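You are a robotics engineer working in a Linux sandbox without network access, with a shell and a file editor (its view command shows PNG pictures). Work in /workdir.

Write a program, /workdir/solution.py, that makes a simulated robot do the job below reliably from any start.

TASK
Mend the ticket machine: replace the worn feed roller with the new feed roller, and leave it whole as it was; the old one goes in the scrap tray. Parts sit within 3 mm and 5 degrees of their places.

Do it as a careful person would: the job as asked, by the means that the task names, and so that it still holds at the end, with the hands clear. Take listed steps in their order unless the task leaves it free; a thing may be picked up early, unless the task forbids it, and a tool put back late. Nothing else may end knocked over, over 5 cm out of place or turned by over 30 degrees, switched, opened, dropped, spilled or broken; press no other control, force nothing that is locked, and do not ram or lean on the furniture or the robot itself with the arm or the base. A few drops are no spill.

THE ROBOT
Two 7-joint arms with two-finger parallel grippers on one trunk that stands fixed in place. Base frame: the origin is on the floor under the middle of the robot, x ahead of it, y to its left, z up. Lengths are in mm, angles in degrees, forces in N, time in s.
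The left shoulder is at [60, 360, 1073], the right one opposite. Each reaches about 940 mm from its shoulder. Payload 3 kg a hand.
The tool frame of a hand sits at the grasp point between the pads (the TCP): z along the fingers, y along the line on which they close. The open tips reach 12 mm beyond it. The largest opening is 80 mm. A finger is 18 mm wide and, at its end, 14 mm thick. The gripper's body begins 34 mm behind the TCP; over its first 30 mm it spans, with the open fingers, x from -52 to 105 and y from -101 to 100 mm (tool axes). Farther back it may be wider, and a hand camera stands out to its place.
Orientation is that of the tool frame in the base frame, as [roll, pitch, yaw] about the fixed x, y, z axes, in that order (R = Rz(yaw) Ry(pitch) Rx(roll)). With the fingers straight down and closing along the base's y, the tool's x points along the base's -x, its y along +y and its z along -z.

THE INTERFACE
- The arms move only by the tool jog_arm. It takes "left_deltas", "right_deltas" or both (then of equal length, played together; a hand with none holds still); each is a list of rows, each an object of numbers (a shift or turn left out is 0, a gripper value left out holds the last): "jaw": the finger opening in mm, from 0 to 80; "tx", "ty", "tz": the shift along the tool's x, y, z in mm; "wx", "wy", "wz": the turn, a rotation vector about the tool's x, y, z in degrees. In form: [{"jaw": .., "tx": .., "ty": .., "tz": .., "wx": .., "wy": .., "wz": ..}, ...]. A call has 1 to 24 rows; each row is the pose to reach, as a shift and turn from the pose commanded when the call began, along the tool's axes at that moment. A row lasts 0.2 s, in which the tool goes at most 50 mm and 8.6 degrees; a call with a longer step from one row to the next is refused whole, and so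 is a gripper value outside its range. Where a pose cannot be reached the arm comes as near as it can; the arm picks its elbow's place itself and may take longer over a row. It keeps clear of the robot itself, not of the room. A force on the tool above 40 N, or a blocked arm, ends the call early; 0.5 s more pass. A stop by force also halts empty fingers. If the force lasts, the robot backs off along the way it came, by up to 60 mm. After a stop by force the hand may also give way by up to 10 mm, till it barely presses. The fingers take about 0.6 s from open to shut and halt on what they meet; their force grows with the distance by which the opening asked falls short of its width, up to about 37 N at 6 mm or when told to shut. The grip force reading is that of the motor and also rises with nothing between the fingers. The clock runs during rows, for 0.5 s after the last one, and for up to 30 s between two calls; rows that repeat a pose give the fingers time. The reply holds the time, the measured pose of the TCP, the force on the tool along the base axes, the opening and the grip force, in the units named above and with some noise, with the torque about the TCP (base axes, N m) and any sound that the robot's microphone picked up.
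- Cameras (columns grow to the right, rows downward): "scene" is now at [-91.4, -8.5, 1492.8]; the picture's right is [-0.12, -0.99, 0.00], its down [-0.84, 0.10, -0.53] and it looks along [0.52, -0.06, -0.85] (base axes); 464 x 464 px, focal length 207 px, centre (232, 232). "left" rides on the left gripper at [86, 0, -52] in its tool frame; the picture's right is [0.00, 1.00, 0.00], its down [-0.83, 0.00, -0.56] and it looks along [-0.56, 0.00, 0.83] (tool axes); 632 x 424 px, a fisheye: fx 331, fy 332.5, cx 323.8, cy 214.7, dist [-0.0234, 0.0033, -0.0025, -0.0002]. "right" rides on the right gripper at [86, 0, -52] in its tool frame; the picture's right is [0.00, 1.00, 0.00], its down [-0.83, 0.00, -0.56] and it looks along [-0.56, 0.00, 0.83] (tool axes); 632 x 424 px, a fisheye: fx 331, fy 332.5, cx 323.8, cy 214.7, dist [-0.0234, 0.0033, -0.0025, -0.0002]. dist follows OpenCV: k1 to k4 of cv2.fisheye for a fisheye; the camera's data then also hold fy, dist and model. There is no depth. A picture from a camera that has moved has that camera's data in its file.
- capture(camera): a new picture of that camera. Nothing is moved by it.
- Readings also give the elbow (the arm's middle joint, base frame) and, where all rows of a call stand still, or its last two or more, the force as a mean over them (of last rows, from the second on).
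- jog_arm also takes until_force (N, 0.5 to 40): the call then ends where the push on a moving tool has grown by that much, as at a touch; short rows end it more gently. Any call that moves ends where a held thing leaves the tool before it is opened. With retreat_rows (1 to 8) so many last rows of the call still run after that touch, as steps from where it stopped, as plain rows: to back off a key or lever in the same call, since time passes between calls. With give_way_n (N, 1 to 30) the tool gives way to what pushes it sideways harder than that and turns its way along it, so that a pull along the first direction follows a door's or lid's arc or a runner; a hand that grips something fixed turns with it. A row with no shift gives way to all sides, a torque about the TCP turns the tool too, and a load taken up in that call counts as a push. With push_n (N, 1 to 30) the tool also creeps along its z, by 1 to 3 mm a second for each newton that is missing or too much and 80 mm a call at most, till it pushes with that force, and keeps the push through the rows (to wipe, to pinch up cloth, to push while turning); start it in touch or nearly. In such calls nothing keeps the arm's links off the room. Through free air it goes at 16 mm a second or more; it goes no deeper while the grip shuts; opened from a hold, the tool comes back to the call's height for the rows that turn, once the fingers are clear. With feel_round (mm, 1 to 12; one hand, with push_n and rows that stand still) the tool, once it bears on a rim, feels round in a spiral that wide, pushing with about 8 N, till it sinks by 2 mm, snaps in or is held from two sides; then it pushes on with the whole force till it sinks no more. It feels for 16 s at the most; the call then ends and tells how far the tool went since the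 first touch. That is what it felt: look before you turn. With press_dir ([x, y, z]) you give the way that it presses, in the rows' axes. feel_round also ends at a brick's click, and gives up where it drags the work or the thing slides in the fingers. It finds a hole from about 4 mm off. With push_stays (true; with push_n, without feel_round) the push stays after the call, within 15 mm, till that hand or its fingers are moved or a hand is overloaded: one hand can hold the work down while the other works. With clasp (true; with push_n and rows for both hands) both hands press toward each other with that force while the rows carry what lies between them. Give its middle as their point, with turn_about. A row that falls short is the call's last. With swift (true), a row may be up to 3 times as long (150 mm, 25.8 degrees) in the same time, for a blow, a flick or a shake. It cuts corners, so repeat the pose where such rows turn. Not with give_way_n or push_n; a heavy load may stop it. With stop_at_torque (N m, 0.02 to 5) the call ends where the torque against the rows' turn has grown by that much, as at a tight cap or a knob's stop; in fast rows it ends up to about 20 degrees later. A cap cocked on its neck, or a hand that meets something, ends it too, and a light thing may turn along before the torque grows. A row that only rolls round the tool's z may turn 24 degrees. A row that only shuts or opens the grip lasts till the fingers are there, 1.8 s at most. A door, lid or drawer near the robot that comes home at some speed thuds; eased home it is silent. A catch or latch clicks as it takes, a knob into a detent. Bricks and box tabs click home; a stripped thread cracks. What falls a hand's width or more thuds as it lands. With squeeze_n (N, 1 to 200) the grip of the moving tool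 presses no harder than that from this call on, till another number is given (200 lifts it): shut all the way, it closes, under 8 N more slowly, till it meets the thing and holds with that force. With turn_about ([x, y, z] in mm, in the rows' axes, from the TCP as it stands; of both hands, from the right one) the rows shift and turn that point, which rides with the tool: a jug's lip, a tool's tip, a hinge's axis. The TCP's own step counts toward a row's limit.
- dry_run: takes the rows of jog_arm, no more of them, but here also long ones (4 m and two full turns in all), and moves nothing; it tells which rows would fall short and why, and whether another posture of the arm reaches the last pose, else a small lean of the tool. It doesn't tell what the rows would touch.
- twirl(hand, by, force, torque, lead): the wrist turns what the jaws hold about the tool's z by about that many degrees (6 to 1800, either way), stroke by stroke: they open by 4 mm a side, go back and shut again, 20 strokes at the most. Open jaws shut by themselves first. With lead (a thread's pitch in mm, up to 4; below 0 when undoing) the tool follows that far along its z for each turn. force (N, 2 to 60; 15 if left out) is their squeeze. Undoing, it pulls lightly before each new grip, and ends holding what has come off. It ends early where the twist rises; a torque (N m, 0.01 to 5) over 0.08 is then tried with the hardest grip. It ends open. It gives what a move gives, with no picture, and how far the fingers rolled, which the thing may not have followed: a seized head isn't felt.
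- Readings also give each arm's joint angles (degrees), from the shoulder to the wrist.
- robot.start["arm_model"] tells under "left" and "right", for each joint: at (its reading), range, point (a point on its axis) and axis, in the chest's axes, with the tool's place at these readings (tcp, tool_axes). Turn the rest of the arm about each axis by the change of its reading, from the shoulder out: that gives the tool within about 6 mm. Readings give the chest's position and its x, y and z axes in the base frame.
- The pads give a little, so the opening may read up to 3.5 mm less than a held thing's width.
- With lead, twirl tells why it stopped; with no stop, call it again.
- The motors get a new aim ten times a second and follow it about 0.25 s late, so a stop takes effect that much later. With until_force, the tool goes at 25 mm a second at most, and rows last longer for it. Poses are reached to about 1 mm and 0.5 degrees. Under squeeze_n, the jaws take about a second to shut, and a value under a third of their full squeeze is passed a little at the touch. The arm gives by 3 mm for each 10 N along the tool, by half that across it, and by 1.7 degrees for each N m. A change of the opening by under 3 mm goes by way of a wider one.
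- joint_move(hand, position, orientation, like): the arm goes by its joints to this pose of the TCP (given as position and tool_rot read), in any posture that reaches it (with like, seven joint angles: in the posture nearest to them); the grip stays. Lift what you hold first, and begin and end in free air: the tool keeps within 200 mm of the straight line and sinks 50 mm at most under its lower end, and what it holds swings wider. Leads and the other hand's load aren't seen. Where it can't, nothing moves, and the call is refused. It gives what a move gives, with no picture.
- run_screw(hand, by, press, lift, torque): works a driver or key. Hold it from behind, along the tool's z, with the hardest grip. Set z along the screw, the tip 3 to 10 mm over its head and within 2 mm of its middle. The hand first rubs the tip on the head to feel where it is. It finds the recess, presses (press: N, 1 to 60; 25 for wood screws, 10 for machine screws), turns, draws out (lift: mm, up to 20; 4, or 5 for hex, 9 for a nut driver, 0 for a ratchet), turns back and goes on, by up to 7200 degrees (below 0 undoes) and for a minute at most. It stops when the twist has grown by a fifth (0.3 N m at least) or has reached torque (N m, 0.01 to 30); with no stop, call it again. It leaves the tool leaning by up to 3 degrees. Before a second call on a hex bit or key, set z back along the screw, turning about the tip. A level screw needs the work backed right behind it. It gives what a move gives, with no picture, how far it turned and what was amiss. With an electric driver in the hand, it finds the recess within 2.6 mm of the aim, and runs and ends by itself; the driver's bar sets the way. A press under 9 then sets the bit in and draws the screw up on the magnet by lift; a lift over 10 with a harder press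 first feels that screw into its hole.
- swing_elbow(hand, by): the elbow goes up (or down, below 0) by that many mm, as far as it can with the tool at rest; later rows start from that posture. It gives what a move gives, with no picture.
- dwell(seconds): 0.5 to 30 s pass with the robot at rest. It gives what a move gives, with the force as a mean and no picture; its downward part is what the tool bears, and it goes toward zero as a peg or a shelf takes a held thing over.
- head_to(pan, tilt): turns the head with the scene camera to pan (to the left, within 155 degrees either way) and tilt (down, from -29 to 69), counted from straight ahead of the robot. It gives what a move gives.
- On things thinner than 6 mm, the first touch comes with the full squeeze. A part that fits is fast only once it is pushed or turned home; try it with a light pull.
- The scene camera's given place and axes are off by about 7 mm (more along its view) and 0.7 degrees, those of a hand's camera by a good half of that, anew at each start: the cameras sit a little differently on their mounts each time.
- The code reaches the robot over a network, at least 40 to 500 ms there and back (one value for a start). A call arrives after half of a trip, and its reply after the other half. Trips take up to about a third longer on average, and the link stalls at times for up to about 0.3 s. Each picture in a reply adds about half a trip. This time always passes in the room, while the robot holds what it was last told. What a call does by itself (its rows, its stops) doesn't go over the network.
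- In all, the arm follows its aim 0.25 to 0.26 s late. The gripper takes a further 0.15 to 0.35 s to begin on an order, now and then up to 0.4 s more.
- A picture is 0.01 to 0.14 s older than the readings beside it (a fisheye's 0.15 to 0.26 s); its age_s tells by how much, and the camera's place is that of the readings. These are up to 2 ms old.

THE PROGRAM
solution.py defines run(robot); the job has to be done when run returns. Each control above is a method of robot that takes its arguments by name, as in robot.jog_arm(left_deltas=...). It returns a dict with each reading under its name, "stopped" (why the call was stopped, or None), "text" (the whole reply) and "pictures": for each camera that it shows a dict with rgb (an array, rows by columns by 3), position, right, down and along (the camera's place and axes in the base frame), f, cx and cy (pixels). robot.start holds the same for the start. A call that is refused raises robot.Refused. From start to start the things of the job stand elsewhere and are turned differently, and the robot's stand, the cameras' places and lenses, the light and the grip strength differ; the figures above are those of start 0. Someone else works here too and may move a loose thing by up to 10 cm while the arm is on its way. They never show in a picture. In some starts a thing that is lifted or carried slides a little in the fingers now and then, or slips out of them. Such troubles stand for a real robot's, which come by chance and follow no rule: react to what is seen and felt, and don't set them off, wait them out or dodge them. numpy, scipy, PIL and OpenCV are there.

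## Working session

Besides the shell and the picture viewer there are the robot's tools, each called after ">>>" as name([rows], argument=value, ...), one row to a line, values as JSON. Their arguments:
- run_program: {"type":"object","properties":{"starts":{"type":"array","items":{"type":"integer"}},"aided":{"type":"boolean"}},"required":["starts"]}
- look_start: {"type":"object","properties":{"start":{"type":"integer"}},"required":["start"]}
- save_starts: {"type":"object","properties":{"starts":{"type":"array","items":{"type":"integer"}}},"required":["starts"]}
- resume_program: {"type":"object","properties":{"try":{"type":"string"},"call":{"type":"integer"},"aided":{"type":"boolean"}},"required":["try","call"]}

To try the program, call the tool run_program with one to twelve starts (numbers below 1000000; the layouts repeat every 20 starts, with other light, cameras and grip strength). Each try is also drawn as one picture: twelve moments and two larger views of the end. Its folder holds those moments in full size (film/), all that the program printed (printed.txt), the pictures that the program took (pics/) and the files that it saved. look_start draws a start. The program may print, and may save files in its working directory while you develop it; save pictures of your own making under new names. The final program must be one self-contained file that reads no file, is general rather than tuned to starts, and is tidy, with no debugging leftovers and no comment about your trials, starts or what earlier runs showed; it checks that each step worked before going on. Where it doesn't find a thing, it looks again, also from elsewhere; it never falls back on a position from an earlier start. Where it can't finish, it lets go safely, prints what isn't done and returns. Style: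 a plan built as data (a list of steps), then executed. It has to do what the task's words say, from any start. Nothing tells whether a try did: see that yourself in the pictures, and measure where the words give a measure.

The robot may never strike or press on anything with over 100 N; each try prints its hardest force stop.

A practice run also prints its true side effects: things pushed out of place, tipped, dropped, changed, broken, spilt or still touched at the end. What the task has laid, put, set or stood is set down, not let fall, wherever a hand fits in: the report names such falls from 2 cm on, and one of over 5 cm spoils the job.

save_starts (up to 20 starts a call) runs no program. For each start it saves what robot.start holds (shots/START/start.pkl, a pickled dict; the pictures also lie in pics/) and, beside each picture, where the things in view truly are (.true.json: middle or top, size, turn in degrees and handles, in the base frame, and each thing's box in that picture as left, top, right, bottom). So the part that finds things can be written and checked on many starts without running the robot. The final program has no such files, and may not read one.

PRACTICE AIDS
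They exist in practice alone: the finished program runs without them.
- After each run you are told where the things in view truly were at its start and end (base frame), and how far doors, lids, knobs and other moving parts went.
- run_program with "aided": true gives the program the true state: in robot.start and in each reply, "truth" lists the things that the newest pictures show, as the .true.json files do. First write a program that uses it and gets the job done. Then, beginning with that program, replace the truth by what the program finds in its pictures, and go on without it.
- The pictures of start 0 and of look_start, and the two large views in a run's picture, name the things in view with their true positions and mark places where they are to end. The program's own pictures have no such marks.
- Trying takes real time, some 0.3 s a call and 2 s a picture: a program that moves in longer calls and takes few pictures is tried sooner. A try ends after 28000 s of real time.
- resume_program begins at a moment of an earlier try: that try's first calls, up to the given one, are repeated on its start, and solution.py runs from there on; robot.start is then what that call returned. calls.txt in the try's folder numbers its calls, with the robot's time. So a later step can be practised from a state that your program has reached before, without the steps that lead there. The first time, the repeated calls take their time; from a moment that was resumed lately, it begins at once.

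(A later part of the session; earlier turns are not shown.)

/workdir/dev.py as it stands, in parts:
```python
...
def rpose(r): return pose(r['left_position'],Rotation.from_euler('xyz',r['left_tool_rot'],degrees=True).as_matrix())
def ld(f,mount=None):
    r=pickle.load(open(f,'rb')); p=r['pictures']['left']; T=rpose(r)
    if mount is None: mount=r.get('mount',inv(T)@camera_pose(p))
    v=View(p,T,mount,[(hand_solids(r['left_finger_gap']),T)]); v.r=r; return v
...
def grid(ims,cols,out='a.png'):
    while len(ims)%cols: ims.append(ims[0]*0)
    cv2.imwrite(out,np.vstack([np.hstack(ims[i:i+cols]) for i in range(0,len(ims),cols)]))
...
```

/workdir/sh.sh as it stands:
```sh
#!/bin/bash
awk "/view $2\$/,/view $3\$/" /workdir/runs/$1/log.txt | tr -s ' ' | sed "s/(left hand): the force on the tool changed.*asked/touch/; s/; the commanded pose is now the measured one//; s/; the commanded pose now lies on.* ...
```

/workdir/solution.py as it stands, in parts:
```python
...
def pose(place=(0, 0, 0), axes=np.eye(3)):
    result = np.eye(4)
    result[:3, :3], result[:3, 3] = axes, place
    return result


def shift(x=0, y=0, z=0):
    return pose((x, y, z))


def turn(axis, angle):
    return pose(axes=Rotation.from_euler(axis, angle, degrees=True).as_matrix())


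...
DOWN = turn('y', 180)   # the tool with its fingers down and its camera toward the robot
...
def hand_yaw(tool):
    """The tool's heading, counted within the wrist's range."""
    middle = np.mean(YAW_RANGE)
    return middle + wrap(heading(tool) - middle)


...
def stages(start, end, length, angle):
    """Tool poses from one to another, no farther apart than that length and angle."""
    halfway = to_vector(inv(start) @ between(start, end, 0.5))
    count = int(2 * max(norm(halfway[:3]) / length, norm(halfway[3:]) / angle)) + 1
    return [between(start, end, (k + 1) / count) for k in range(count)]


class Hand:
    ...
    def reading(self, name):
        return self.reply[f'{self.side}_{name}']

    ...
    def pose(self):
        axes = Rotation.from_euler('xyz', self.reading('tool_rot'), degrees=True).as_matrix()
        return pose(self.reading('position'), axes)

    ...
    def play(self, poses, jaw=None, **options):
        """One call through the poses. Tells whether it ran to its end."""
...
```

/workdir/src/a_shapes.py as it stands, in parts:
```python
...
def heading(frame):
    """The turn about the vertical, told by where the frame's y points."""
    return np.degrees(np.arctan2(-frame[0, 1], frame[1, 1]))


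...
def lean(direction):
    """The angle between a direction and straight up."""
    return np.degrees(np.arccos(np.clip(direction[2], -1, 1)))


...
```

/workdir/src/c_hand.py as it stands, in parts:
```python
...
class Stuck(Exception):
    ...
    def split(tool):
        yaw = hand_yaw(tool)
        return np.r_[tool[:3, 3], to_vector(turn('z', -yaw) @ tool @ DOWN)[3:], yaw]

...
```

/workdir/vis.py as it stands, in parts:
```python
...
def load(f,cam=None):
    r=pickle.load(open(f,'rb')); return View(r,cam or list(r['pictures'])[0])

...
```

```bash
cd /workdir && python digest.py 015_start0 015_start2 015_start3 | cut -c1-200 | head -70; ./sh.sh 015_start0 14 24 210
```

```text
== runs/015_start0
v14  ! injected drop worn roller [365.87 -63.43 881.1 ]
v14  ! setback injected drop
v16  ! spot 0.96 0.88 worn roller [341.2 -21.2 788.5] yaw -61.4 lean 89 TRUE off [ 0.2 -0.2 -0.5] yaw 119.0 tilt 90 [0.96 0.95 0.96 0.8 0.79 0.81 0.55 0.55 0.55 0.51 0.52 0.48]
v19  ! spot 0.94 0.83 worn roller [341.4 -21.7 788.4] yaw -61.1 lean 90 TRUE off [ 0.4 -0.7 -0.6] yaw 119.0 tilt 90 [0.94 0.94 0.94 0.73 0.74 0.73]
v20  ! setback the hand did not get where it should
v22  ! spot 0.96 0.88 worn roller [341.2 -21.3 788.5] yaw -61.3 lean 89 TRUE off [ 0.2 -0.3 -0.5] yaw 119.0 tilt 90 [0.96 0.96 0.96 0.8 0.8 0.8 ]
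v25  ! spot 0.95 0.83 worn roller [341.3 -21.6 788.7] yaw -61.1 lean 90 TRUE off [ 0.3 -0.6 -0.3] yaw 119.0 tilt 90 [0.95 0.95 0.95 0.76 0.75 0.76]
v26  ! setback the hand did not get where it should
v28  ! spot 0.96 0.85 worn roller [341.1 -21.2 788.7] yaw -61.3 lean 89 TRUE off [ 0.1 -0.2 -0.3] yaw 119.0 tilt 90 [0.96 0.96 0.96 0.78 0.79 0.79]
v31  ! spot 0.95 0.84 worn roller [341.3 -21.6 788.6] yaw -61.1 lean 90 TRUE off [ 0.3 -0.6 -0.4] yaw 119.0 tilt 90 [0.95 0.95 0.95 0.76 0.75 0.76]
v32  ! setback the hand did not get where it should
v34  ! spot 0.96 0.87 worn roller [341.1 -21.4 787.8] yaw -61.3 lean 89 TRUE off [ 0.1 -0.4 -1.2] yaw 119.0 tilt 90 [0.96 0.96 0.96 0.8 0.8 0.8 0.59 0.59 0.58 0.55 0.53 0.54]
v37  ! spot 0.95 0.84 worn roller [341.3 -21.7 788.5] yaw -61.2 lean 90 TRUE off [ 0.3 -0.7 -0.5] yaw 119.0 tilt 90 [0.95 0.95 0.95 0.75 0.75 0.75]
v38  ! setback the hand did not get where it should
v38  ! setback a move was refused (row 1 steps farther than a row can; nothing moved)
v38  ! setback the hand did not get where it should
v38  ! STUCK the worn roller did not get to the tray
== runs/015_start2
v8  measure 1.0 change [ 4.21 -0.22 -0.26 -0.48 0.08 -0.14] gear side clip [491.4 207.7 789.3] yaw -0.1 lean 1 TRUE off [-0.6 -0.3 -0.7] yaw -90.0 tilt 0
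v14  ! injected drop worn roller [457.27 -1.38 880.23]
v14  ! setback injected drop
v16  ! spot 0.95 0.87 worn roller [481.3 50.2 789. ] yaw 68.0 lean 89 TRUE off [ 0.3 -0.8 -0. ] yaw 68.0 tilt 90 [0.94 0.94 0.95 0.79 0.79 0.79]
v19  ! spot 0.93 0.8 worn roller [481.3 50.6 788.3] yaw 67.7 lean 90 TRUE off [ 0.3 -0.4 -0.7] yaw 68.0 tilt 90 [0.93 0.93 0.93 0.77 0.77 0.77]
v20  ! setback the hand did not get where it should
v22  ! spot 0.92 0.84 worn roller [481.2 50.3 788.5] yaw 67.8 lean 89 TRUE off [ 0.2 -0.7 -0.5] yaw 68.0 tilt 90 [0.92 0.92 0.92 0.77 0.77 0.77 0.6 0.6 0.61 0.62 0.6 0.55]
v25  ! spot 0.93 0.78 worn roller [481.2 50.6 788.2] yaw 67.6 lean 90 TRUE off [ 0.2 -0.4 -0.8] yaw 68.0 tilt 90 [0.93 0.93 0.93 0.76 0.76 0.77 0.58 0.57 0.59 0.62 0.62 0.55]
v26  ! setback the hand did not get where it should
v28  ! spot 0.93 0.84 worn roller [481.3 50.4 788.5] yaw 67.9 lean 90 TRUE off [ 0.3 -0.6 -0.5] yaw 68.0 tilt 90 [0.93 0.93 0.93 0.78 0.79 0.78]
v31  ! spot 0.91 0.77 worn roller [481.3 50.5 788.5] yaw 67.8 lean 90 TRUE off [ 0.3 -0.5 -0.5] yaw 68.0 tilt 90 [0.91 0.91 0.91 0.76 0.76 0.76 0.56 0.58 0.62 0.65 0.64 0.54]
v32  ! setback the hand did not get where it should
v34  ! spot 0.94 0.86 worn roller [481.4 50.3 788.3] yaw 67.8 lean 90 TRUE off [ 0.4 -0.7 -0.7] yaw 68.0 tilt 90 [0.93 0.93 0.94 0.79 0.79 0.79 0.6 0.57 0.58 0.54 0.58 0.53]
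v37  ! spot 0.92 0.79 worn roller [481.4 50.5 788.1] yaw 67.7 lean 90 TRUE off [ 0.4 -0.5 -0.9] yaw 68.0 tilt 90 [0.92 0.92 0.92 0.77 0.77 0.77]
v38  ! setback the hand did not get where it should
v40  ! spot 0.94 0.87 worn roller [481.3 50.3 788. ] yaw 67.7 lean 90 TRUE off [ 0.3 -0.7 -1. ] yaw 68.0 tilt 90 [0.94 0.94 0.94 0.8 0.8 0.79 0.57 0.57 0.52 0.64 0.62 0.57]
v43  ! spot 0.92 0.76 worn roller [481.2 50.5 788.6] yaw 67.8 lean 90 TRUE off [ 0.2 -0.5 -0.4] yaw 68.0 tilt 90 [0.92 0.92 0.92 0.77 0.77 0.77]
v44  ! setback the hand did not get where it should
v46  ! spot 0.96 0.86 worn roller [481. 50.2 788.6] yaw 67.7 lean 90 TRUE off [-0. -0.8 -0.4] yaw 68.0 tilt 90 [0.95 0.95 0.96 0.8 0.8 0.8 ]
v49  ! spot 0.92 0.82 worn roller [481.3 50.5 788.4] yaw 67.7 lean 90 TRUE off [ 0.3 -0.5 -0.6] yaw 68.0 tilt 90 [0.92 0.92 0.92 0.77 0.78 0.77]
v50  ! setback the hand did not get where it should
v50  ! STUCK the worn roller did not get to the tray
== runs/015_start3
v14  ! injected drop worn roller [347.54 50.84 879.9 ]
v14  ! setback injected drop
v16  ! spot 0.85 0.55 worn roller [324.3 22. 788.5] yaw 78.6 lean 90 TRUE off [-0.7 0. -0.5] yaw 79.0 tilt 90 [0.84 0.84 0.85 0.78 0.56 0.77 0.56 0.55 0.57 0.53 0.54 0.52 0.33 0.6 0.32 0.62 0.6 0.71]
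v19  ! spot 0.89 0.58 worn roller [324.7 21.9 788.4] yaw 78.7 lean 90 TRUE off [-0.3 -0.1 -0.6] yaw 79.0 tilt 90 [0.89 0.89 0.89 0.8 0.79 0.8 ]
v20  ! setback the hand did not get where it should
v22  ! spot 0.9 0.57 worn roller [324.6 22.1 788.1] yaw 78.7 lean 90 TRUE off [-0.4 0.1 -0.9] yaw 79.0 tilt 90 [0.9 0.9 0.9 0.82 0.82 0.82 0.59 0.6 0.6 0.53 0.53 0.51 0.53 0.59 0.49 0.67 0.67 0.65]
v25  ! spot 0.89 0.58 worn roller [324.8 22. 788.5] yaw 78.7 lean 90 TRUE off [-0.2 -0. -0.5] yaw 79.0 tilt 90 [0.89 0.89 0.89 0.8 0.8 0.8 ]
v26  ! setback the hand did not get where it should
v28  ! spot 0.91 0.56 worn roller [324.7 21.9 788.7] yaw 78.7 lean 90 TRUE off [-0.3 -0.1 -0.3] yaw 79.0 tilt 90 [0.91 0.91 0.91 0.84 0.84 0.84 0.58 0.59 0.59 0.53 0.52 0.53 0.58 0.54 0.54 0.67 0.65 0
v31  ! spot 0.88 0.58 worn roller [324.8 22. 788.7] yaw 78.7 lean 90 TRUE off [-0.2 -0. -0.3] yaw 79.0 tilt 90 [0.88 0.88 0.88 0.79 0.79 0.79]
v32  ! setback the hand did not get where it should
v34  ! spot 0.9 0.58 worn roller [324.8 22.1 788.6] yaw 78.7 lean 90 TRUE off [-0.2 0.1 -0.4] yaw 79.0 tilt 90 [0.9 0.89 0.9 0.82 0.83 0.83 0.6 0.59 0.6 0.54 0.53 0.47 0.61 0.6 0.56 0.65 0.68 0.65]
v37  ! spot 0.9 0.58 worn roller [324.8 22. 788.7] yaw 78.7 lean 90 TRUE off [-0.2 0. -0.3] yaw 79.0 tilt 90 [0.9 0.9 0.9 0.81 0.81 0.81]
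v38  ! setback the hand did not get where it should
v40  ! spot 0.9 0.55 worn roller [324.7 22. 789. ] yaw 78.6 lean 89 TRUE off [-0.3 0. -0. ] yaw 79.0 tilt 90 [0.9 0.9 0.9 0.82 0.57 0.82 0.55 0.56 0.53 0.55 0.51 0.5 0.35 0.36 0.36 0.55 0.55 0.48]
v43  ! spot 0.9 0.59 worn roller [324.7 21.9 788.3] yaw 78.7 lean 90 TRUE off [-0.3 -0.1 -0.7] yaw 79.0 tilt 90 [0.89 0.89 0.9 0.79 0.79 0.79]
v44  ! setback the hand did not get where it should
v46  ! spot 0.9 0.57 worn roller [324.8 22.1 789.2] yaw 78.6 lean 90 TRUE off [-0.2 0.1 0.2] yaw 79.0 tilt 90 [0.9 0.9 0.9 0.82 0.82 0.82 0.61 0.59 0.61 0.55 0.52 0.56 0.54 0.54 0.51 0.61 0.61 0.6 ]
v49  ! spot 0.88 0.59 worn roller [324.8 21.9 788.4] yaw 78.8 lean 90 TRUE off [-0.2 -0.1 -0.6] yaw 79.0 tilt 90 [0.88 0.88 0.88 0.8 0.8 0.8 ]
v50  ! setback the hand did not get where it should
v50  ! STUCK the worn roller did not get to the tray
 view 14
 measure 0.91 change [-0. -0.08 0.29 -0. -0.03 -0.1 ] held worn roller [ 351.5 -144.6 855. ] yaw -7.0 lean 90 TRUE off [-0.5 -0.6 -0. ] yaw -7.0 tilt 90
 roomiest 2.5 1.5 (0, -151, 25)
 jog 8 None {} t 95.6 at [365.1 -65.1 860.6] -120.5  F [0.2, 0.3, -0.4] gap 15.7 
 jog 4 29.7 {} t 97.4 at [365.1 -65.1 860.6] -120.5  F [0.2, 0.7, 0.6] gap 29.8 
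 jog 2 None {} t 98.4 at [365.8 -64.1 886.4] -120.5  F [-0.8, -0.8, -0.5] gap 29.8 
 jog 4 0 {} t 100.2 at [365.7 -64. 886.4] -120.5  F [0.7, 0.8, 0.8] gap 0.0 
 ! injected drop worn roller [365.87 -63.43 881.1 ]
 ! setback injected drop
 jog 5 None {} t 101.8 at [364.7 -64.8 925.2] -120.5  F [-0.1, -0.2, -1.2] gap 0.0 
 jog 20 80 {} t 107.5 at [ 406.2 -142.1 1014.5] -0.0  F [-1.0, -0.1, -0.1] gap 79.4 
 jog 1 80 {} t 108.3 at [ 406.3 -142.2 1013.2] -0.0  F [-0.8, -0.4, 0.6] gap 79.4 
 view 15
 jog 8 80 {} t 110.8 at [ 406.1 9.2 1014. ] -0.0  F [-0.2, -0.2, 0.2] gap 79.4 
 view 16
 measure 0.98 change [0.33 0.18 0. 0. 0. 0.02] ticket machine [ 386.2 -153.5 824.3] yaw -7.1 lean 0 TRUE off [0.2 0.5 0.3] yaw -97.0 tilt 0
 measure 0.86 change [-2.11 0.45 0. 0. 0. -0.48] scrap tray [388.4 52.5 791.3] yaw -61.9 lean 0 TRUE off [-0.6 0.5 0.3] yaw -62.0 tilt 0
 ! spot 0.96 0.88 worn roller [341.2 -21.2 788.5] yaw -61.4 lean 89 TRUE off [ 0.2 -0.2 -0.5] yaw 119.0 tilt 90 [0.96 0.95 0.96 0.8 0.79 0.81 0.55 0.55 0.55 0.51 0.52 0.48]
 jog 6 80 {} t 123.9 at [377.9 -28.9 927.5] -0.0  F [0.0, 0.2, 0.2] gap 79.4 
 view 17
 jog 10 80 {} t 126.9 at [263. -27.7 914.3] 0.0  F [0.2, 0.5, -0.8] gap 79.4 
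 view 18
 jog 17 80 {} t 131.5 at [334.3 15.7 926.9] -89.8  F [0.7, -0.2, 0.4] gap 79.4 
 view 19
 ! spot 0.94 0.83 worn roller [341.4 -21.7 788.4] yaw -61.1 lean 90 TRUE off [ 0.4 -0.7 -0.6] yaw 119.0 tilt 90 [0.94 0.94 0.94 0.73 0.74 0.73]
 roomiest 69.9 -4.4 (12, -151, 25)
 jog 12 25 {} t 144.8 at [321.7 -22. 832.2] -151.4  F [0.5, 0.3, 0.6] gap 24.7 
 view 20
 measure 0.91 change [-0.42 -0.09 -0. 0. -0. -0. ] worn roller [341.1 -21.3 788.4] yaw -61.1 lean 90 TRUE off [ 0.1 -0.3 -0.6] yaw 119.0 tilt 90
 jog 2 None {'until_force': 8} t 146.9 at [324.3 -25.5 811.9] -151.4  F [0.0, 0.1, -0.7] gap 24.7 
 jog 6 None {'until_force': 8} t 148.6 at [325. -27.7 797.4] -151.4  F [0.0, -0.1, 1.7] gap 24.7 stopped in row 6 touch 
 ! setback the hand did not get where it should
 jog 5 None {} t 150.2 at [320.2 -21.6 836.6] -151.3  F [0.6, 0.5, 0.3] gap 24.7 
 jog 20 80 {} t 155.4 at [368.2 -88.8 983.6] -27.0  F [-0.4, -0.9, 0.1] gap 79.8 
 jog 6 80 {} t 157.2 at [ 378.4 -102.2 1013.5] -0.2  F [0.4, 0.0, 0.0] gap 79.8 
 view 21
 jog 8 80 {} t 159.8 at [ 377.6 47.5 1014.7] 0.2  F [0.1, 0.3, 0.7] gap 79.8 
 view 22
 measure 0.96 change [-0.31 0.19 0. 0. 0. 0.1 ] ticket machine [ 385.9 -153.2 824.3] yaw -7.0 lean 0 TRUE off [-0.1 0.8 0.3] yaw -97.0 tilt 0
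 measure 0.75 change [0.2 0.42 0. 0. 0. 0.01] scrap tray [388.9 52.5 791.3] yaw -61.9 lean 0 TRUE off [-0.1 0.5 0.3] yaw -62.0 tilt 0
 ! spot 0.96 0.88 worn roller [341.2 -21.3 788.5] yaw -61.3 lean 89 TRUE off [ 0.2 -0.3 -0.5] yaw 119.0 tilt 90 [0.96 0.96 0.96 0.8 0.8 0.8 ]
 jog 7 80 {} t 169.9 at [377.8 -25.4 925.9] 0.2  F [-1.0, 0.2, 0.1] gap 79.8 
 view 23
 jog 10 80 {} t 172.9 at [262.6 -27.7 912.2] 0.1  F [0.1, 0.0, -0.8] gap 79.8 
 view 24
```

```bash
cd /workdir && cat > t10.py <<'EOF'
from dev import *
ims=[]
for d in sys.argv[2:]:
    r,ids=d.split(':')
    for i in ids.split(','):
        v=ld(f'runs/{r}/v{int(i):02d}.pkl'); ims.append((255*(v.rgb[:,:,::-1]/255.)**0.6).astype(np.uint8))
grid(ims,int(sys.argv[1]))
EOF
python t10.py 2 015_start0:17,20 015_start2:17,20 015_start3:17,20; grep -h roomiest runs/015_start[023]/log.txt | tr -s ' ' | tr '\n' ';'; python digest.py 015_start1 | cut -c1-180
```

```text
 roomiest 7.1 3.1 (0, -97, 49); roomiest 0.5 3.0 (0, -90, 49); roomiest 6.7 11.7 (0, -97, 49); roomiest 0.7 2.9 (2, -90, 49); roomiest 0.9 2.6 (3, -97, 25); roomiest 2.5 1.5 (0, -151, 25); roomiest 69.9 -4.4 (12, -151, 25); roomiest 66.4 -4.0 (12, -151, 25); roomiest 69.7 -4.2 (12, 29, 25); roomiest 77.2 -4.2 (12, -151, 25); roomiest 7.1 3.1 (0, -87, 49); roomiest 0.5 3.2 (0, -91, 49); roomiest 6.6 11.7 (0, -87, 49); roomiest 0.1 4.3 (0, -90, 49); roomiest 0.9 2.6 (3, -87, 25); roomiest 3.0 0.9 (0, -6, 25); roomiest 33.7 -0.4 (3, -22, 25); roomiest 38.0 -0.3 (3, -22, 25); roomiest 39.6 -0.4 (3, -202, 25); roomiest 42.5 -0.1 (3, -22, 25); roomiest 34.3 0.1 (3, -202, 25); roomiest 44.9 -0.2 (3, -22, 25); roomiest 7.1 3.1 (0, -86, 49); roomiest 0.7 2.7 (0, -90, 49); roomiest 6.6 11.7 (0, -86, 49); roomiest 0.5 3.1 (1, -90, 49); roomiest 0.9 2.6 (3, -86, 25);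 roomiest 9.3 -0.0 (0, -12, 25); roomiest 231.9 -10.5 (3, -11, 25); roomiest 230.1 -10.2 (3, -191, 25); roomiest 226.6 -10.2 (3, -11, 25); roomiest 231.0 -10.0 (3, -191, 25); roomiest 241.2 -10.2 (3, -11, 25); roomiest 245.2 -10.4 (3, -191, 25);== runs/015_start1
v14  ! injected drop worn roller [533.33 1.72 880.78]
v14  ! setback injected drop
v16  ! spot 0.89 0.91 worn roller [536.5 10.6 843.2] yaw -10.2 lean 101 TRUE off [-0.5 -0.4 0.2] yaw -172.0 tilt 79 [0.71 0.71 0.65 0.89 0.89 0.89 0.53 0.66 0.56 0.49 0.46 0.48 0.4
v19  ! spot 0.87 0.78 worn roller [536.9 10.6 842.8] yaw -10.1 lean 101 TRUE off [-0.1 -0.4 -0.2] yaw -172.0 tilt 79 [0.7 0.7 0.7 0.87 0.87 0.87 0.48 0.38 0.48 0.34 0.45 0.35]
v23  measure 0.75 change [ 0.39 0.86 -1.73 3.99 0. 0.11] worn roller [605.2 167.2 791. ] yaw 90.6 lean 86 TRUE off [-0.8 0.2 -1. ] yaw -89.0 tilt 90
v25  ! injected drop new roller [537.66 -9.6 887.41]
v25  ! setback injected drop
v27  ! spot 0.86 0.72 new roller [535.4 -12.6 844.6] yaw 18.3 lean 69 TRUE off [ 0.4 -0.6 -0.4] yaw 108.0 tilt 111 [0.69 0.7 0.69 0.86 0.85 0.86 0.4 0.47 0.33 0.4 0.39 0.45 0.1 0.1
v30  ! spot 0.88 0.57 new roller [535.5 -12.7 844.4] yaw 17.9 lean 68 TRUE off [ 0.5 -0.7 -0.6] yaw 108.0 tilt 111 [0.33 0.38 0.31 0.4 0.36 0.88 0.15 0.12 0.2 0.13 0.17 0.13]
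v37  ! press 
v37  ! pressed snap
```

View /workdir/a.png

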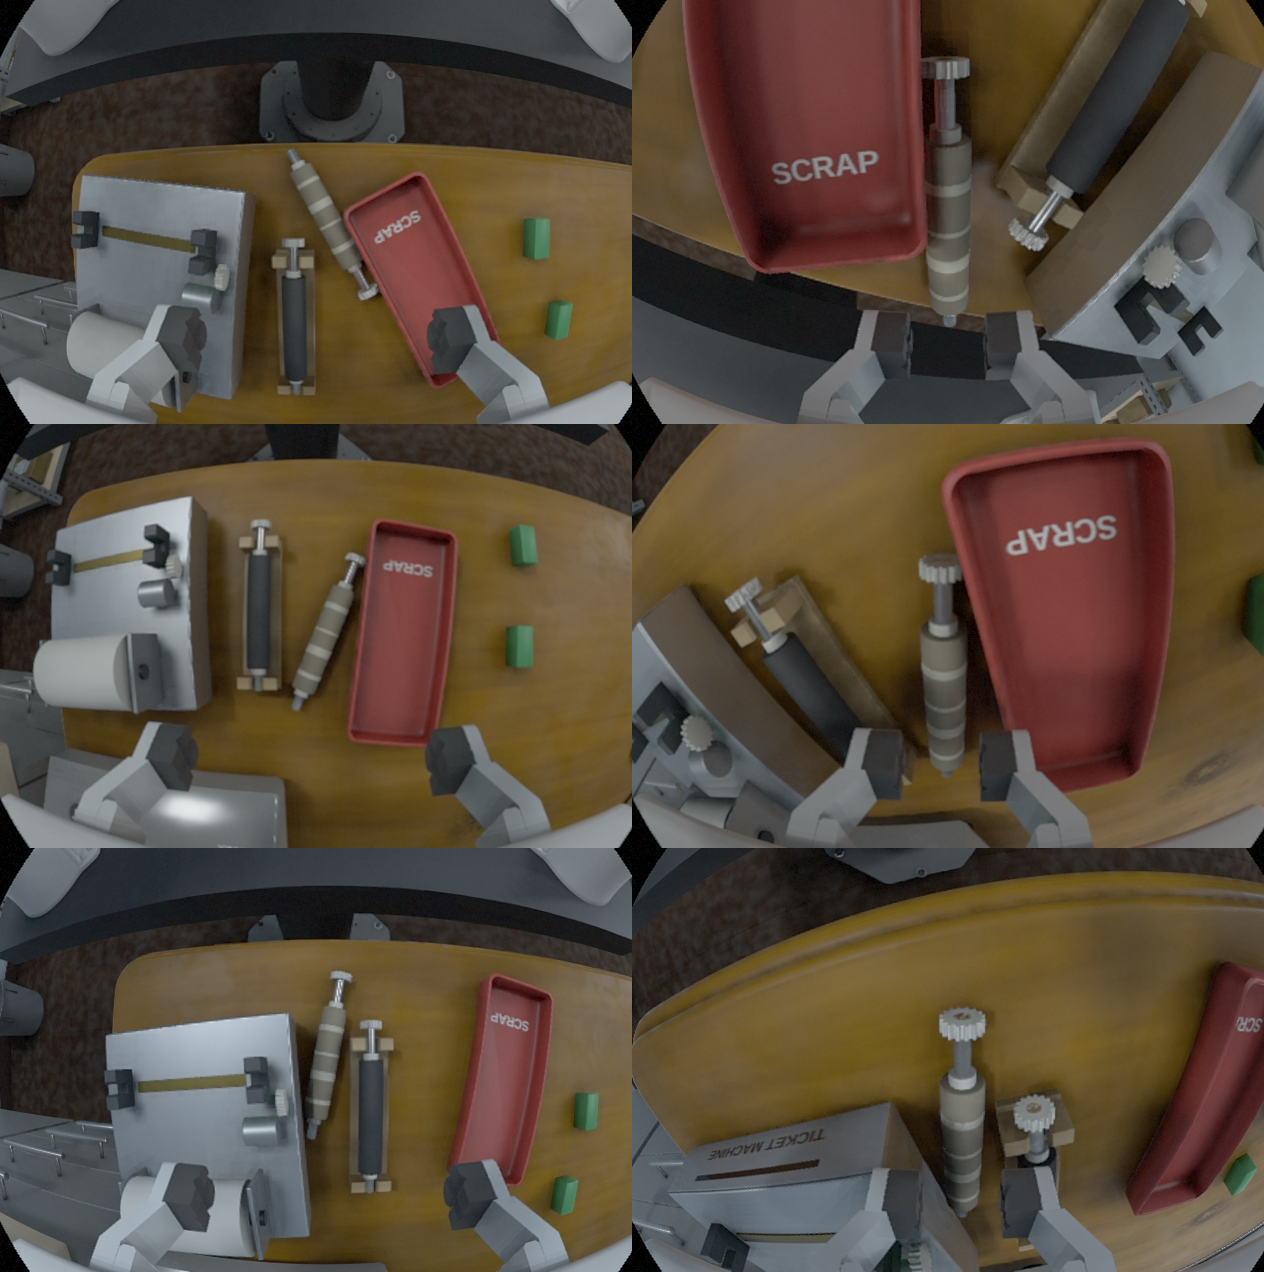

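```bash
cd /workdir && awk '/view 37$/,0' runs/015_start0/log.txt | tr -s ' ' | cut -c1-420; echo; awk '/view 31$/,/view 33$/' runs/015_start0/log.txt | tr -s ' ' | cut -c1-330;  grep -h -B1 'setback the hand' runs/015_start2/log.txt | tr -s ' ' | cut -c1-170
```

```text
 view 37
 ! spot 0.95 0.84 worn roller [341.3 -21.7 788.5] yaw -61.2 lean 90 TRUE off [ 0.3 -0.7 -0.5] yaw 119.0 tilt 90 [0.95 0.95 0.95 0.75 0.75 0.75]
 roomiest 77.2 -4.2 (12, -151, 25)
 jog 12 25 {} t 283.9 at [321.5 -21. 832.3] -151.2 err [ 0.1 -0.86 -0.02 -0. 0.01 0. ] F [0.4, -0.4, 0.0] gap 24.7 
 view 38
 measure 0.9 change [-0.09 -0.37 0. -0. 0. 0.07] worn roller [341. -21.8 788.5] yaw -61.1 lean 90 TRUE off [-0. -0.8 -0.5] yaw 119.0 tilt 90
 jog 2 None {'until_force': 8} t 285.9 at [322.4 -25.3 814.2] -151.2 err [-0.87 -0.44 -1.43 -0. -0. 0.07] F [1.0, 0.5, -0.7] gap 24.7 
 jog 7 None {'until_force': 8} t 287.9 at [325.2 -28.5 797.6] -151.2 err [-0.01 0.17 -4.32 -0. -0. 0.07] F [-0.4, 0.4, 1.6] gap 24.7 stopped in row 6 (left hand): the force on the tool changed by as much as was asked; the commanded pose now lies on the row's line, as far along as the tool got 
 ! setback the hand did not get where it should
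 jog 5 None {} t 289.5 at [320.9 -20.8 836.5] -151.2 err [ 0.08 -0.54 0.12 -0. 0. -0. ] F [-0.2, 0.9, 0.0] gap 24.7 
 jog 20 80 {} t 293.1 at [347.4 -54. 913.2] -86.8 err [ -3.57 19.25 78.43 -25.72 -16.86 54.44] F [0.7, 0.4, 1.1] gap 79.5 
 ! setback a move was refused (row 1 steps farther than a row can; nothing moved)
 jog 5 None {} t 294.2 at [347.3 -56.2 923.3] -86.8 err [ 8. -2.25 69.82 -11.3 -9.5 27.63] F [0.2, 0.2, -0.9] gap 79.5 
 jog 14 80 {} t 295.5 at [348.2 -56.4 924.4] -85.9 err [-25.8 46.47 90.94 -40.34 -20.61 76.55] F [0.1, -0.5, -0.6] gap 79.5 
 ! setback the hand did not get where it should
 ! STUCK the worn roller did not get to the tray
 jog 3 None {} t 296.7 at [346. -51.5 953.9] -85.9 err [ 9.58 6.25 55.68 -17.13 -12.97 39.14] F [-0.4, -0.8, -1.0] gap 79.5 

 view 31
 ! spot 0.95 0.84 worn roller [341.3 -21.6 788.6] yaw -61.1 lean 90 TRUE off [ 0.3 -0.6 -0.4] yaw 119.0 tilt 90 [0.95 0.95 0.95 0.76 0.75 0.76]
 roomiest 69.7 -4.2 (12, 29, 25)
 jog 20 25 {} t 238.3 at [320.4 -21.2 832. ] 28.8 err [ 0.9 1.15 0.31 0.3 -0. -0.03] F [0.5, 0.0, -0.1] gap 25.6 
 jog 1 25 {} t 239.1 at [321.2 -21.3 831.8] 28.7 err [0.25 0.73 0.6 0.3 0.02 0.07] F [1.2, 0.0, 0.9] gap 25.6 
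 view 32
 measure 0.92 change [ 0.18 -0.06 0. -0. -0. -0.01] worn roller [341.3 -21.8 788.6] yaw -61.1 lean 90 TRUE off [ 0.3 -0.8 -0.4] yaw 119.0 tilt 90
 jog 2 None {'until_force': 8} t 241.1 at [324.1 -23.7 813.1] 28.7 err [-1.09 1.37 -0.41 -0.1 -0.28 0.12] F [-0.3, 0.7, 0.0] gap 25.6 
 jog 7 None {'until_force': 8} t 243.1 at [325.7 -28.6 797.5] 28.8 err [-0.04 -0.34 -4.1 -0.5 0.12 0.04] F [-0.1, 0.4, 1.2] gap 25.5 stopped in row 7 (left hand): the force on the tool changed by as much as was asked; the commanded pose now lies on the row's line, as far along as the tool got 
 ! setback the hand did not get where it should
 jog 5 None {} t 244.7 at [321.2 -21.6 835.8] 28.8 err [ 0.44 0.5 0.81 0.1 0. -0. ] F [0.3, 0.3, -1.0] gap 25.6 
 jog 10 80 {} t 247.5 at [ 379.1 -102.1 1013.4] -0.0 err [-1.35 0.7 0.08 0.04 -0.1 0.08] F [-0.7, 0.1, -0.5] gap 80.0 
 view 33
 jog 2 None {'until_force': 8} t 161.6 at [472.3 55.6 815.4] -22.3 err [-0.61 -0.19 -2.09 -0. 0.03 0.03] F [-0.2, 1.2, 0.9] gap 24.6 stopped in row 2 (left hand): the for
 ! setback the hand did not get where it should
--
 jog 7 None {'until_force': 8} t 215.9 at [471.9 55.3 815.1] -22.3 err [ -0.37 -0.59 -21.87 -0.4 -0.66 0.06] F [-1.6, -0.8, 2.7] gap 25.3 stopped in row 3 (left hand): th
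 ! setback the hand did not get where it should
--
 jog 6 None {'until_force': 8} t 269.6 at [509.6 40.9 796.2] -202.3 err [ 0.23 -0.89 -2.97 -0.2 0.04 0.04] F [0.3, 1.1, -0.2] gap 24.6 stopped in row 6 (left hand): the f
 ! setback the hand did not get where it should
--
 jog 7 None {'until_force': 8} t 324.8 at [465.1 58.7 815.2] -22.1 err [ -1.15 -0.37 -22.13 -0.3 -0.42 -0.18] F [0.6, -0.4, 3.7] gap 24.6 stopped in row 2 (left hand): th
 ! setback the hand did not get where it should
--
 jog 7 None {'until_force': 8} t 377.3 at [498. 44.3 797.5] -202.6 err [ 0.26 0.11 -3.97 0.2 0.28 0.31] F [-0.1, 0.2, -0.2] gap 25.3 stopped in row 7 (left hand): the for
 ! setback the hand did not get where it should
--
 jog 6 None {'until_force': 8} t 429.6 at [498.3 44.8 797.8] -22.1 err [-0.63 0.36 -4.52 -0.1 -0.06 -0.15] F [-1.1, 1.1, 1.7] gap 25.1 stopped in row 6 (left hand): the f
 ! setback the hand did not get where it should
```

```bash
cd /workdir && tail -12 runs/015_start0/calls.txt | cut -c1-260; cat > t11.py <<'EOF'
from dev import *
for d in sys.argv[1:]:
    for f in sorted(glob.glob(f'runs/{d}/v*.pkl')):
        r=pickle.load(open(f,'rb')); T=rpose(r)
        print(f[-7:-4],T[:3,3].round(),round(heading(T)),round(lean(-T[:3,2])),r['left_joint angles'],r['left_elbow'])
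EOF
python t11.py 015_start0; python - <<'EOF'
import pickle
s=pickle.load(open('/workdir/shots/0/start.pkl','rb'))
print([j['range'] for j in s['arm_model']['left']['joints']] if 'joints' in s['arm_model']['left'] else s['arm_model']['left'])
EOF
```

```text
109 266.3 s capture
110 270.7 s jog_arm
111 270.8 s capture
112 283.9 s jog_arm
113 284.0 s capture
114 285.9 s jog_arm
115 287.9 s jog_arm
116 289.5 s jog_arm
117 293.1 s jog_arm
118 294.2 s jog_arm
119 295.5 s jog_arm
120 296.7 s jog_arm
v00 [ 405.  -41. 1016.] 0 34 [40.0, 15.0, 1.4, 106.2, 21.4, 86.0, 34.4] [181.4, 257.1, 1360.0]
v01 [ 405.  107. 1019.] 0 34 [32.7, 1.0, -3.7, 123.9, 15.8, 85.8, 23.3] [138.2, 314.3, 1387.3]
v02 [ 395. -154.  930.] -4 34 [46.0, 34.6, 4.6, 89.3, 21.2, 81.8, 38.1] [227.4, 178.3, 1284.9]
v03 [ 306. -146.  932.] -5 14 [68.3, 11.2, -2.5, 128.4, -20.3, 35.3, 77.0] [113.7, 231.7, 1370.7]
v04 [ 354. -133.  940.] -95 2 [48.9, 14.8, 11.0, 119.7, -5.8, 47.4, -31.5] [150.8, 230.1, 1359.6]
v05 [ 358. -101.  894.] -97 0 [46.2, 15.4, 10.9, 127.7, -5.1, 37.1, -36.6] [161.9, 229.2, 1357.4]
v06 [ 357. -101.  876.] -97 0 [48.2, 17.5, 8.8, 127.6, -4.3, 35.2, -36.9] [165.9, 220.9, 1350.8]
v07 [354. 151. 820.] -90 0 [32.4, 4.1, 2.9, 162.8, 0.3, 12.9, -54.7] [146.5, 299.1, 1380.9]
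v08 [355. 151. 836.] -90 0 [31.8, 0.7, 3.6, 163.0, 0.9, 16.1, -55.2] [132.7, 309.7, 1386.6]
v09 [ 343. -199.  890.] -98 0 [51.8, 27.1, 12.0, 109.9, -8.2, 44.1, -29.1] [179.6, 177.6, 1318.5]
v10 [ 345. -198.  875.] -97 0 [51.6, 28.6, 12.0, 110.1, -8.6, 42.1, -28.5] [186.7, 173.8, 1313.9]
v11 [431. 186. 821.] -90 2 [18.5, 9.3, 6.2, 154.2, 2.2, 16.1, -67.4] [184.8, 308.7, 1371.5]
v12 [431. 188. 834.] -90 1 [19.2, 6.5, 5.4, 154.8, 0.4, 18.3, -66.2] [167.3, 314.3, 1378.9]
v13 [ 351. -149.  878.] -97 3 [45.1, 22.4, 15.6, 120.7, -14.0, 36.6, -26.3] [179.8, 207.9, 1334.3]
v14 [ 351. -150.  860.] -97 3 [45.0, 24.7, 15.5, 120.3, -14.7, 35.1, -25.8] [187.4, 198.7, 1326.9]
v15 [ 406. -142. 1013.] 0 34 [38.2, 28.3, 11.5, 88.1, 19.6, 87.5, 44.6] [223.4, 209.0, 1313.5]
v16 [ 406.    9. 1014.] 0 34 [30.0, 10.1, 7.9, 113.4, 18.9, 84.6, 31.5] [171.8, 281.2, 1371.9]
v17 [378. -29. 928.] 0 34 [33.1, 17.5, 10.4, 117.2, 20.6, 72.3, 32.6] [198.1, 253.5, 1352.0]
v18 [263. -28. 914.] 0 14 [43.5, -4.6, 20.4, 152.2, -23.3, 27.6, 84.3] [76.3, 300.5, 1394.1]
v19 [334.  16. 927.] -90 2 [47.3, -3.8, 4.5, 146.8, -1.2, 38.7, -37.1] [100.4, 310.0, 1393.2]
v20 [322. -22. 832.] -151 12 [44.6, 12.9, 8.7, 151.3, -9.5, 4.2, -89.0] [158.6, 244.0, 1362.9]
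v21 [ 378. -102. 1014.] 0 34 [57.5, 19.6, -11.8, 100.6, 27.2, 86.5, 37.2] [170.9, 215.0, 1344.8]
v22 [ 378.   48. 1015.] 0 34 [51.7, 2.7, -15.7, 122.9, 20.0, 83.5, 28.6] [137.8, 296.4, 1382.5]
v23 [378. -25. 926.] 0 34 [56.8, 17.7, -15.0, 117.2, 27.3, 74.7, 27.5] [175.3, 229.6, 1348.7]
v24 [263. -28. 912.] 0 14 [68.7, -3.9, -5.2, 151.9, -27.8, 28.3, 87.7] [89.8, 305.6, 1394.8]
v25 [333.  15. 928.] -90 2 [70.8, -4.2, -19.1, 146.9, -4.1, 38.5, -35.2] [106.2, 315.0, 1393.4]
v26 [321. -21. 834.] -151 12 [61.5, 12.4, -3.4, 151.3, 14.3, 4.4, -106.8] [135.0, 231.7, 1362.9]
v27 [ 378. -103. 1015.] 0 34 [81.8, 24.4, -40.6, 99.5, 36.7, 91.5, 31.0] [143.0, 180.8, 1335.8]
v28 [ 378.   49. 1015.] 0 34 [80.5, 3.8, -45.2, 122.5, 21.4, 84.6, 26.8] [131.3, 292.9, 1384.5]
v29 [379. -27. 928.] 0 34 [81.3, 22.5, -41.6, 115.8, 35.6, 79.6, 21.5] [139.4, 192.7, 1339.4]
v30 [261. -28. 912.] 0 14 [99.1, -4.6, -35.7, 151.5, -32.3, 29.6, 91.5] [102.6, 310.7, 1392.1]
v31 [334.  15. 928.] -90 2 [116.0, -8.8, -65.2, 146.3, -14.6, 40.3, -27.3] [133.6, 339.0, 1391.6]
v32 [321. -21. 832.] 29 12 [115.8, 23.2, -50.1, 145.3, 67.0, 16.8, 34.3] [39.9, 178.0, 1343.0]
v33 [ 379. -102. 1013.] 0 34 [91.2, 28.9, -52.8, 99.2, 41.9, 94.5, 27.5] [120.8, 161.9, 1323.2]
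v34 [ 377.   45. 1014.] 0 34 [98.7, 6.1, -63.7, 122.4, 23.7, 85.1, 25.3] [122.5, 281.7, 1383.1]
v35 [379. -28. 926.] 0 34 [91.2, 27.7, -53.1, 115.0, 41.1, 83.1, 17.5] [121.3, 168.9, 1327.9]
v36 [261. -26. 914.] 0 14 [120.4, -7.6, -57.7, 151.1, -36.8, 32.0, 94.2] [117.9, 321.8, 1392.6]
v37 [333.  15. 928.] -90 2 [134.0, -28.7, -83.8, 144.3, -41.1, 48.9, -8.4] [219.4, 405.1, 1352.9]
v38 [322. -21. 832.] -151 12 [156.5, -40.5, -112.2, 143.6, -81.4, 32.1, -40.6] [297.7, 382.5, 1295.5]
{'at': [43.07, -23.12, 6.37, 132.23, 2.64, 70.79, 48.05], 'range': [[-164.0, 164.0], [-99.0, 99.0], [-164.0, 164.0], [6.0, 174.0], [-164.0, 164.0], [-33.0, 179.0], [-209.0, 119.0]], 'point': [[60.0, 360.0, 0.0], [60.0, 360.0, 0.0], [-30.6, 444.7, 290.6], [18.2, 386.5, 322.8], [275.9, 94.1, 274.2], [275.9, 94.1, 274.2], [334.7, 28.7, 167.2]], 'axis': [[0.0, 0.0, -1.0], [0.6828, 0.7306, 0.0], [0.2868, -0.2681, -0.9197], [0.7532, 0.6564, 0.0435], [-0.6311, 0.7023, 0.3293], [0.7438, 0.6684, 0.0001], [0.0001, -0.0002, 1.0]], 'slides': [False, False, False, False, False, False, False], 'tcp': [334.7, 28.7, 67.2], 'tool_axes': [[-1.0, 0.0002, 0.0001], [0.0002, 1.0, 0.0002], [-0.0001, 0.0002, -1.0]]}
```

```bash
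cd /workdir && cat src/[a-c]_*.py > solution.py && cat >> solution.py <<'EOF'

def run(robot):
    h = Hand.__new__(Hand); h.robot, h.side, h.reply, h.sound = robot, 'left', robot.start, ''
    h.aim = h.pose
    def say(tag): print(tag, h.pose[:3,3], round(hand_yaw(h.pose),1), h.reading('joint angles'), '|', h.reply['stopped'], '|', [l for l in h.reply['text'].split('\n') if not l.startswith(('left_','right_','chest','head','time'))])
    say('start')
    goal = shift(378,-102,1013) @ turn('y', 34) @ DOWN
    P = stages(h.aim, goal, 45, 7.5)[:20]
    h.play(P); say('short'); print(list(h.reply.keys()), P[-1][:3,3], hand_yaw(P[-1]))
    h.aim = h.pose; h.play([h.aim]*3); say('still')
    h.aim = h.pose; h.play([shift(z=20)@h.aim]*3); say('up20')
    h.aim = h.pose; h.play([shift(z=20)@h.aim]*3); say('up20')
    h.aim = h.pose; h.play([shift(z=20)@h.aim]*3, until_force=10); say('up20 uf')
    h.aim = h.pose; h.play([shift(z=20)@h.aim]*3); say('up20')
    T = shift(z=40) @ h.pose
    h.reply = robot.joint_move(hand='left', position=T[:3,3].tolist(), orientation=Rotation.from_matrix(T[:3,:3]).as_euler('xyz',degrees=True).tolist(), like=[43,0,6,125,0,60,0]); say('joint'); print(T[:3,3], h.reply['time'])
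    h.aim = h.pose; h.play([shift(z=20)@h.aim]*3); say('up20')
EOF
```

```text
(no output)
```

>>> resume_program(try="015_start0", call=116, aided=true)

```text
start 0: the program ran to its end; ended at 303 s after 8 calls; force stops 0; side effects: none; picture: runs/016_start0/film.png
truly, at the start (base frame, mm): ticket machine middle [386.0, -154.0, 824.0], turned -97.0 degrees; new feed roller middle [412.0, -46.0, 799.0], turned -90.0 degrees; bearing clip middle [358.0, -100.0, 846.0], turned -97.0 degrees; bearing clip middle [345.0, -199.0, 846.0], turned -97.0 degrees; worn feed roller middle [352.0, -144.0, 831.0], turned -7.0 degrees; kiosk scrap top [389.0, 51.0, 784.0], turned -62.0 degrees; rubber stamp middle [660.0, -410.0, 909.0], turned -80.0 degrees; ink pad middle [680.0, -550.0, 878.0], turned -90.0 degrees; parcel scale tare button middle [576.0, -200.0, 844.0], slid to -0.0 (shut 0.0, open 2.0); parcel scale middle [695.0, -140.0, 970.0], turned -90.0 degrees; scrap tray middle [389.0, 51.0, 791.0], turned -62.0 degrees; marker pen middle [600.0, -720.0, 879.0], turned -20.0 degrees; stapler arm middle [920.0, -472.0, 911.0], turned to -0.0 degrees (shut 0.0, open 9.0); stapler middle [920.0, -470.0, 886.0], turned -75.0 degrees; top supply unit drawer middle [762.0, -610.0, 744.0], slid to 0.0 (shut 0.0, open 445.0)
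truly, at the end (base frame, mm): ticket machine middle [386.0, -154.0, 824.0], turned -97.0 degrees; new feed roller middle [412.0, -47.0, 799.0], turned -90.0 degrees; bearing clip middle [355.0, 151.0, 790.0], turned -89.0 degrees; bearing clip middle [431.0, 187.0, 790.0], turned -90.0 degrees; worn feed roller middle [342.0, -30.0, 788.0], turned 124.0 degrees; kiosk scrap top [389.0, 52.0, 784.0], turned -62.0 degrees; scrap tray middle [389.0, 52.0, 791.0], turned -62.0 degrees; parcel scale tare button middle [576.0, -200.0, 844.0], slid to -0.0 (shut 0.0, open 2.0); rubber stamp middle [660.0, -410.0, 909.0], turned -80.0 degrees; ink pad middle [680.0, -550.0, 878.0], turned -90.0 degrees; marker pen middle [600.0, -720.0, 879.0], turned -20.0 degrees; parcel scale middle [695.0, -140.0, 970.0], turned -90.0 degrees
truly, parts that move: parcel scale tare button slides from 0 (shut) to 2 (open) mm: -0 at the start, -0 to -0 on the way, -0 at the end; stapler arm turns from 0 (shut) to 9 (open) degrees: -0 at the start, -0 to -0 on the way, -0 at the end; top supply unit drawer slides from 0 (shut) to 445 (open) mm: 0 at the start, 0 to 0 on the way, 0 at the end
start [322.  -21.9 842.5] -151.3 [149.9, -50.5, -105.1, 143.7, -86.1, 42.0, -40.4] | None | ["left joints allow a turn about the tool's z of: [160.0, -160.0]"]
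short [348.6 -55.4 918.2] -86.3 [163.6, -68.9, -89.5, 122.5, -74.2, 94.9, 19.1] | None | ['left hand out of reach, approached as far as the arm can: row 10 (row 10: joint 1 at its end (1 is at the shoulder); short by 4.0 mm and 3.0 degrees)', "left joints allow a turn about the tool's z of: [220.0, -100.0]"]
['stopped', 'text', 'time', 'left_position', 'left_tool_rot', 'left_force', 'left_torque', 'left_finger_gap', 'left_grip_force', 'left_joint angles', 'left_elbow', 'left hand out of reach, approached as far as the arm can', 'right_position', 'right_tool_rot', 'right_force', 'right_torque', 'right_finger_gap', 'right_grip_force', 'right_joint angles', 'right_elbow', "left joints allow a turn about the tool's z of", 'chest position', 'chest axes', 'head pan, tilt', 'truth', 'pictures'] [372.91 -94.72 997.5 ] -14.05022383900075
still [349.1 -55.8 918.3] -86.4 [163.6, -68.8, -89.6, 122.4, -74.2, 94.9, 18.9] | None | ["left joints allow a turn about the tool's z of: [220.0, -100.0]"]
up20 [348.3 -55.4 937.9] -86.4 [163.1, -67.6, -87.5, 122.0, -72.2, 96.0, 18.4] | None | ["left joints allow a turn about the tool's z of: [220.0, -100.0]"]
up20 [348.2 -55.8 957.5] -86.4 [162.9, -67.4, -85.2, 121.2, -70.9, 98.0, 18.0] | None | ["left joints allow a turn about the tool's z of: [220.0, -110.0]"]
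up20 uf [348.  -56.3 977.2] -86.4 [162.7, -66.1, -83.3, 120.2, -68.9, 99.2, 17.3] | None | ["left joints allow a turn about the tool's z of: [220.0, -120.0]"]
up20 [348.9 -57.1 997.5] -86.4 [162.7, -65.5, -81.3, 118.9, -67.5, 101.1, 16.7] | None | ["left joints allow a turn about the tool's z of: [220.0, -120.0]"]
joint [ 348.7  -57.1 1037.3] -86.6 [61.4, 0.4, -1.7, 121.9, -13.9, 67.8, -19.6] | None | []
[ 348.9  -57.1 1037.5] 301.5
up20 [ 347.5  -56.9 1057.5] -86.7 [61.3, -0.9, -1.5, 120.4, -13.7, 70.6, -20.1] | None | ["left joints allow a turn about the tool's z of: [180.0, -130.0]"]
```

```bash
cd /workdir && cat > t12.py <<'EOF'
from dev import *
for d in sorted(sum((glob.glob('runs/'+a+'*') for a in sys.argv[1:]),[])):
    J=np.array([pickle.load(open(f,'rb'))['left_joint angles'] for f in sorted(glob.glob(d+'/v*.pkl'))])
    if len(J): print(d[5:].ljust(12),len(J),J.min(0).round().astype(int),J.max(0).round().astype(int))
EOF
python t12.py 010 011 014 015; python - <<'EOF'
import pickle,glob
for f in sorted(glob.glob('/workdir/shots/*/start.pkl'))[:6]:
    s=pickle.load(open(f,'rb')); print(s['left_joint angles'],s['left_position'])
EOF
```

```text
010_start1   33 [ -6  11   2  72 -26  19 -73] [ 38  45  26 147  16 101  62]
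010_start2   33 [ -1   1   8  86 -27  10 -62] [ 50  38  27 162  14  91  82]
010_start3   33 [  12   -2  -97  113  -28   13 -119] [138  50  22 171  88 101  93]
010_start4   33 [   5    7    0   73  -26   13 -104] [ 60  44  30 154  17  94  77]
010_start5   33 [ -6  15   5  42 -24  20 -70] [ 44  62  27 143  10 106  59]
010_start6   33 [   0    8    4   66  -31   14 -108] [ 56  49  35 153  14  94  77]
010_start7   33 [  -4    7    6   66  -33   13 -113] [ 54  49  35 154  13  94  78]
010_start8   33 [ -12   12    5   73  -28   17 -122] [ 44  45  29 147  22 100  71]
011_start10  33 [ -9   1   3  93 -26  17 -85] [ 27  32  22 146  14  95  61]
011_start11  33 [ -3  -3  -2 102 -25  10 -92] [ 33  26  22 162  27  91  66]
011_start12  33 [  2 -15 -14 119 -11   4 -95] [ 42  16  33 173  40  89  61]
011_start13  33 [  4   8   0  81 -27  18 -50] [ 36  40  25 140  12  97  68]
011_start14  33 [-12   6   2  82 -26  16 -85] [ 32  39  26 148  25  96  59]
011_start15  33 [  -7    8    8   74  -29   12 -120] [ 47  44  32 152  22  92  70]
011_start16  33 [ -4   6   0  88 -27  12 -71] [ 48  34  23 156  29  96  81]
011_start17  33 [   4   -3   10   99  -28    0 -102] [ 64  34  36 168  28  83  96]
011_start18  33 [ -8  -2  -1  95 -22  14 -95] [ 24  31  22 151  22  93  51]
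011_start19  33 [  3  -2   0  83 -26   7 -82] [ 55  38  26 167  17  90  70]
011_start9   33 [  -3   -5    1   99  -24   11 -100] [ 26  29  23 165  19  93  58]
014_start20  35 [  8   1   5  89 -24   9 -97] [ 58  35  32 163  30  88  80]
014_start21  35 [ -7  11   0  54 -21  21 -74] [ 42  47  25 144  18 111  58]
014_start22  35 [  2   2  -1  86 -23  14 -71] [ 57  38  23 161  20  94  80]
014_start23  35 [  6  -8   0 112 -25  11 -74] [ 44  22  25 167  21  86  87]
015_start0   39 [  18  -40 -112   88  -81    4 -107] [156  35  20 163  67  94  94]
015_start1   49 [-10   9  -6  46 -32  21 -75] [ 45  53  24 144  24 109  59]
015_start2   51 [   1    0  -86   78  -25   14 -182] [137  46  24 160  54 110  83]
015_start3   51 [   8  -43 -104  108  -67   11 -144] [150  23  40 168  38  92  97]
[43.1, -23.1, 6.4, 132.2, 2.6, 70.8, 48.0] [334.6, 28.5, 1140.3]
[6.4, -9.4, 4.3, 131.4, 0.8, 57.9, 10.2] [538.5, 267.9, 1057.2]
[3.6, -31.8, 3.2, 144.6, 1.8, 67.1, 5.6] [435.0, 312.0, 1104.9]
[2.3, -2.3, -0.3, 122.5, 0.0, 59.8, 2.0] [591.0, 341.1, 1063.0]
[5.8, -28.0, 6.7, 149.3, 3.7, 58.6, 9.8] [434.1, 274.9, 1053.6]
[6.4, -9.2, 5.6, 123.3, 1.0, 65.8, 11.5] [552.1, 253.2, 1109.2]
```

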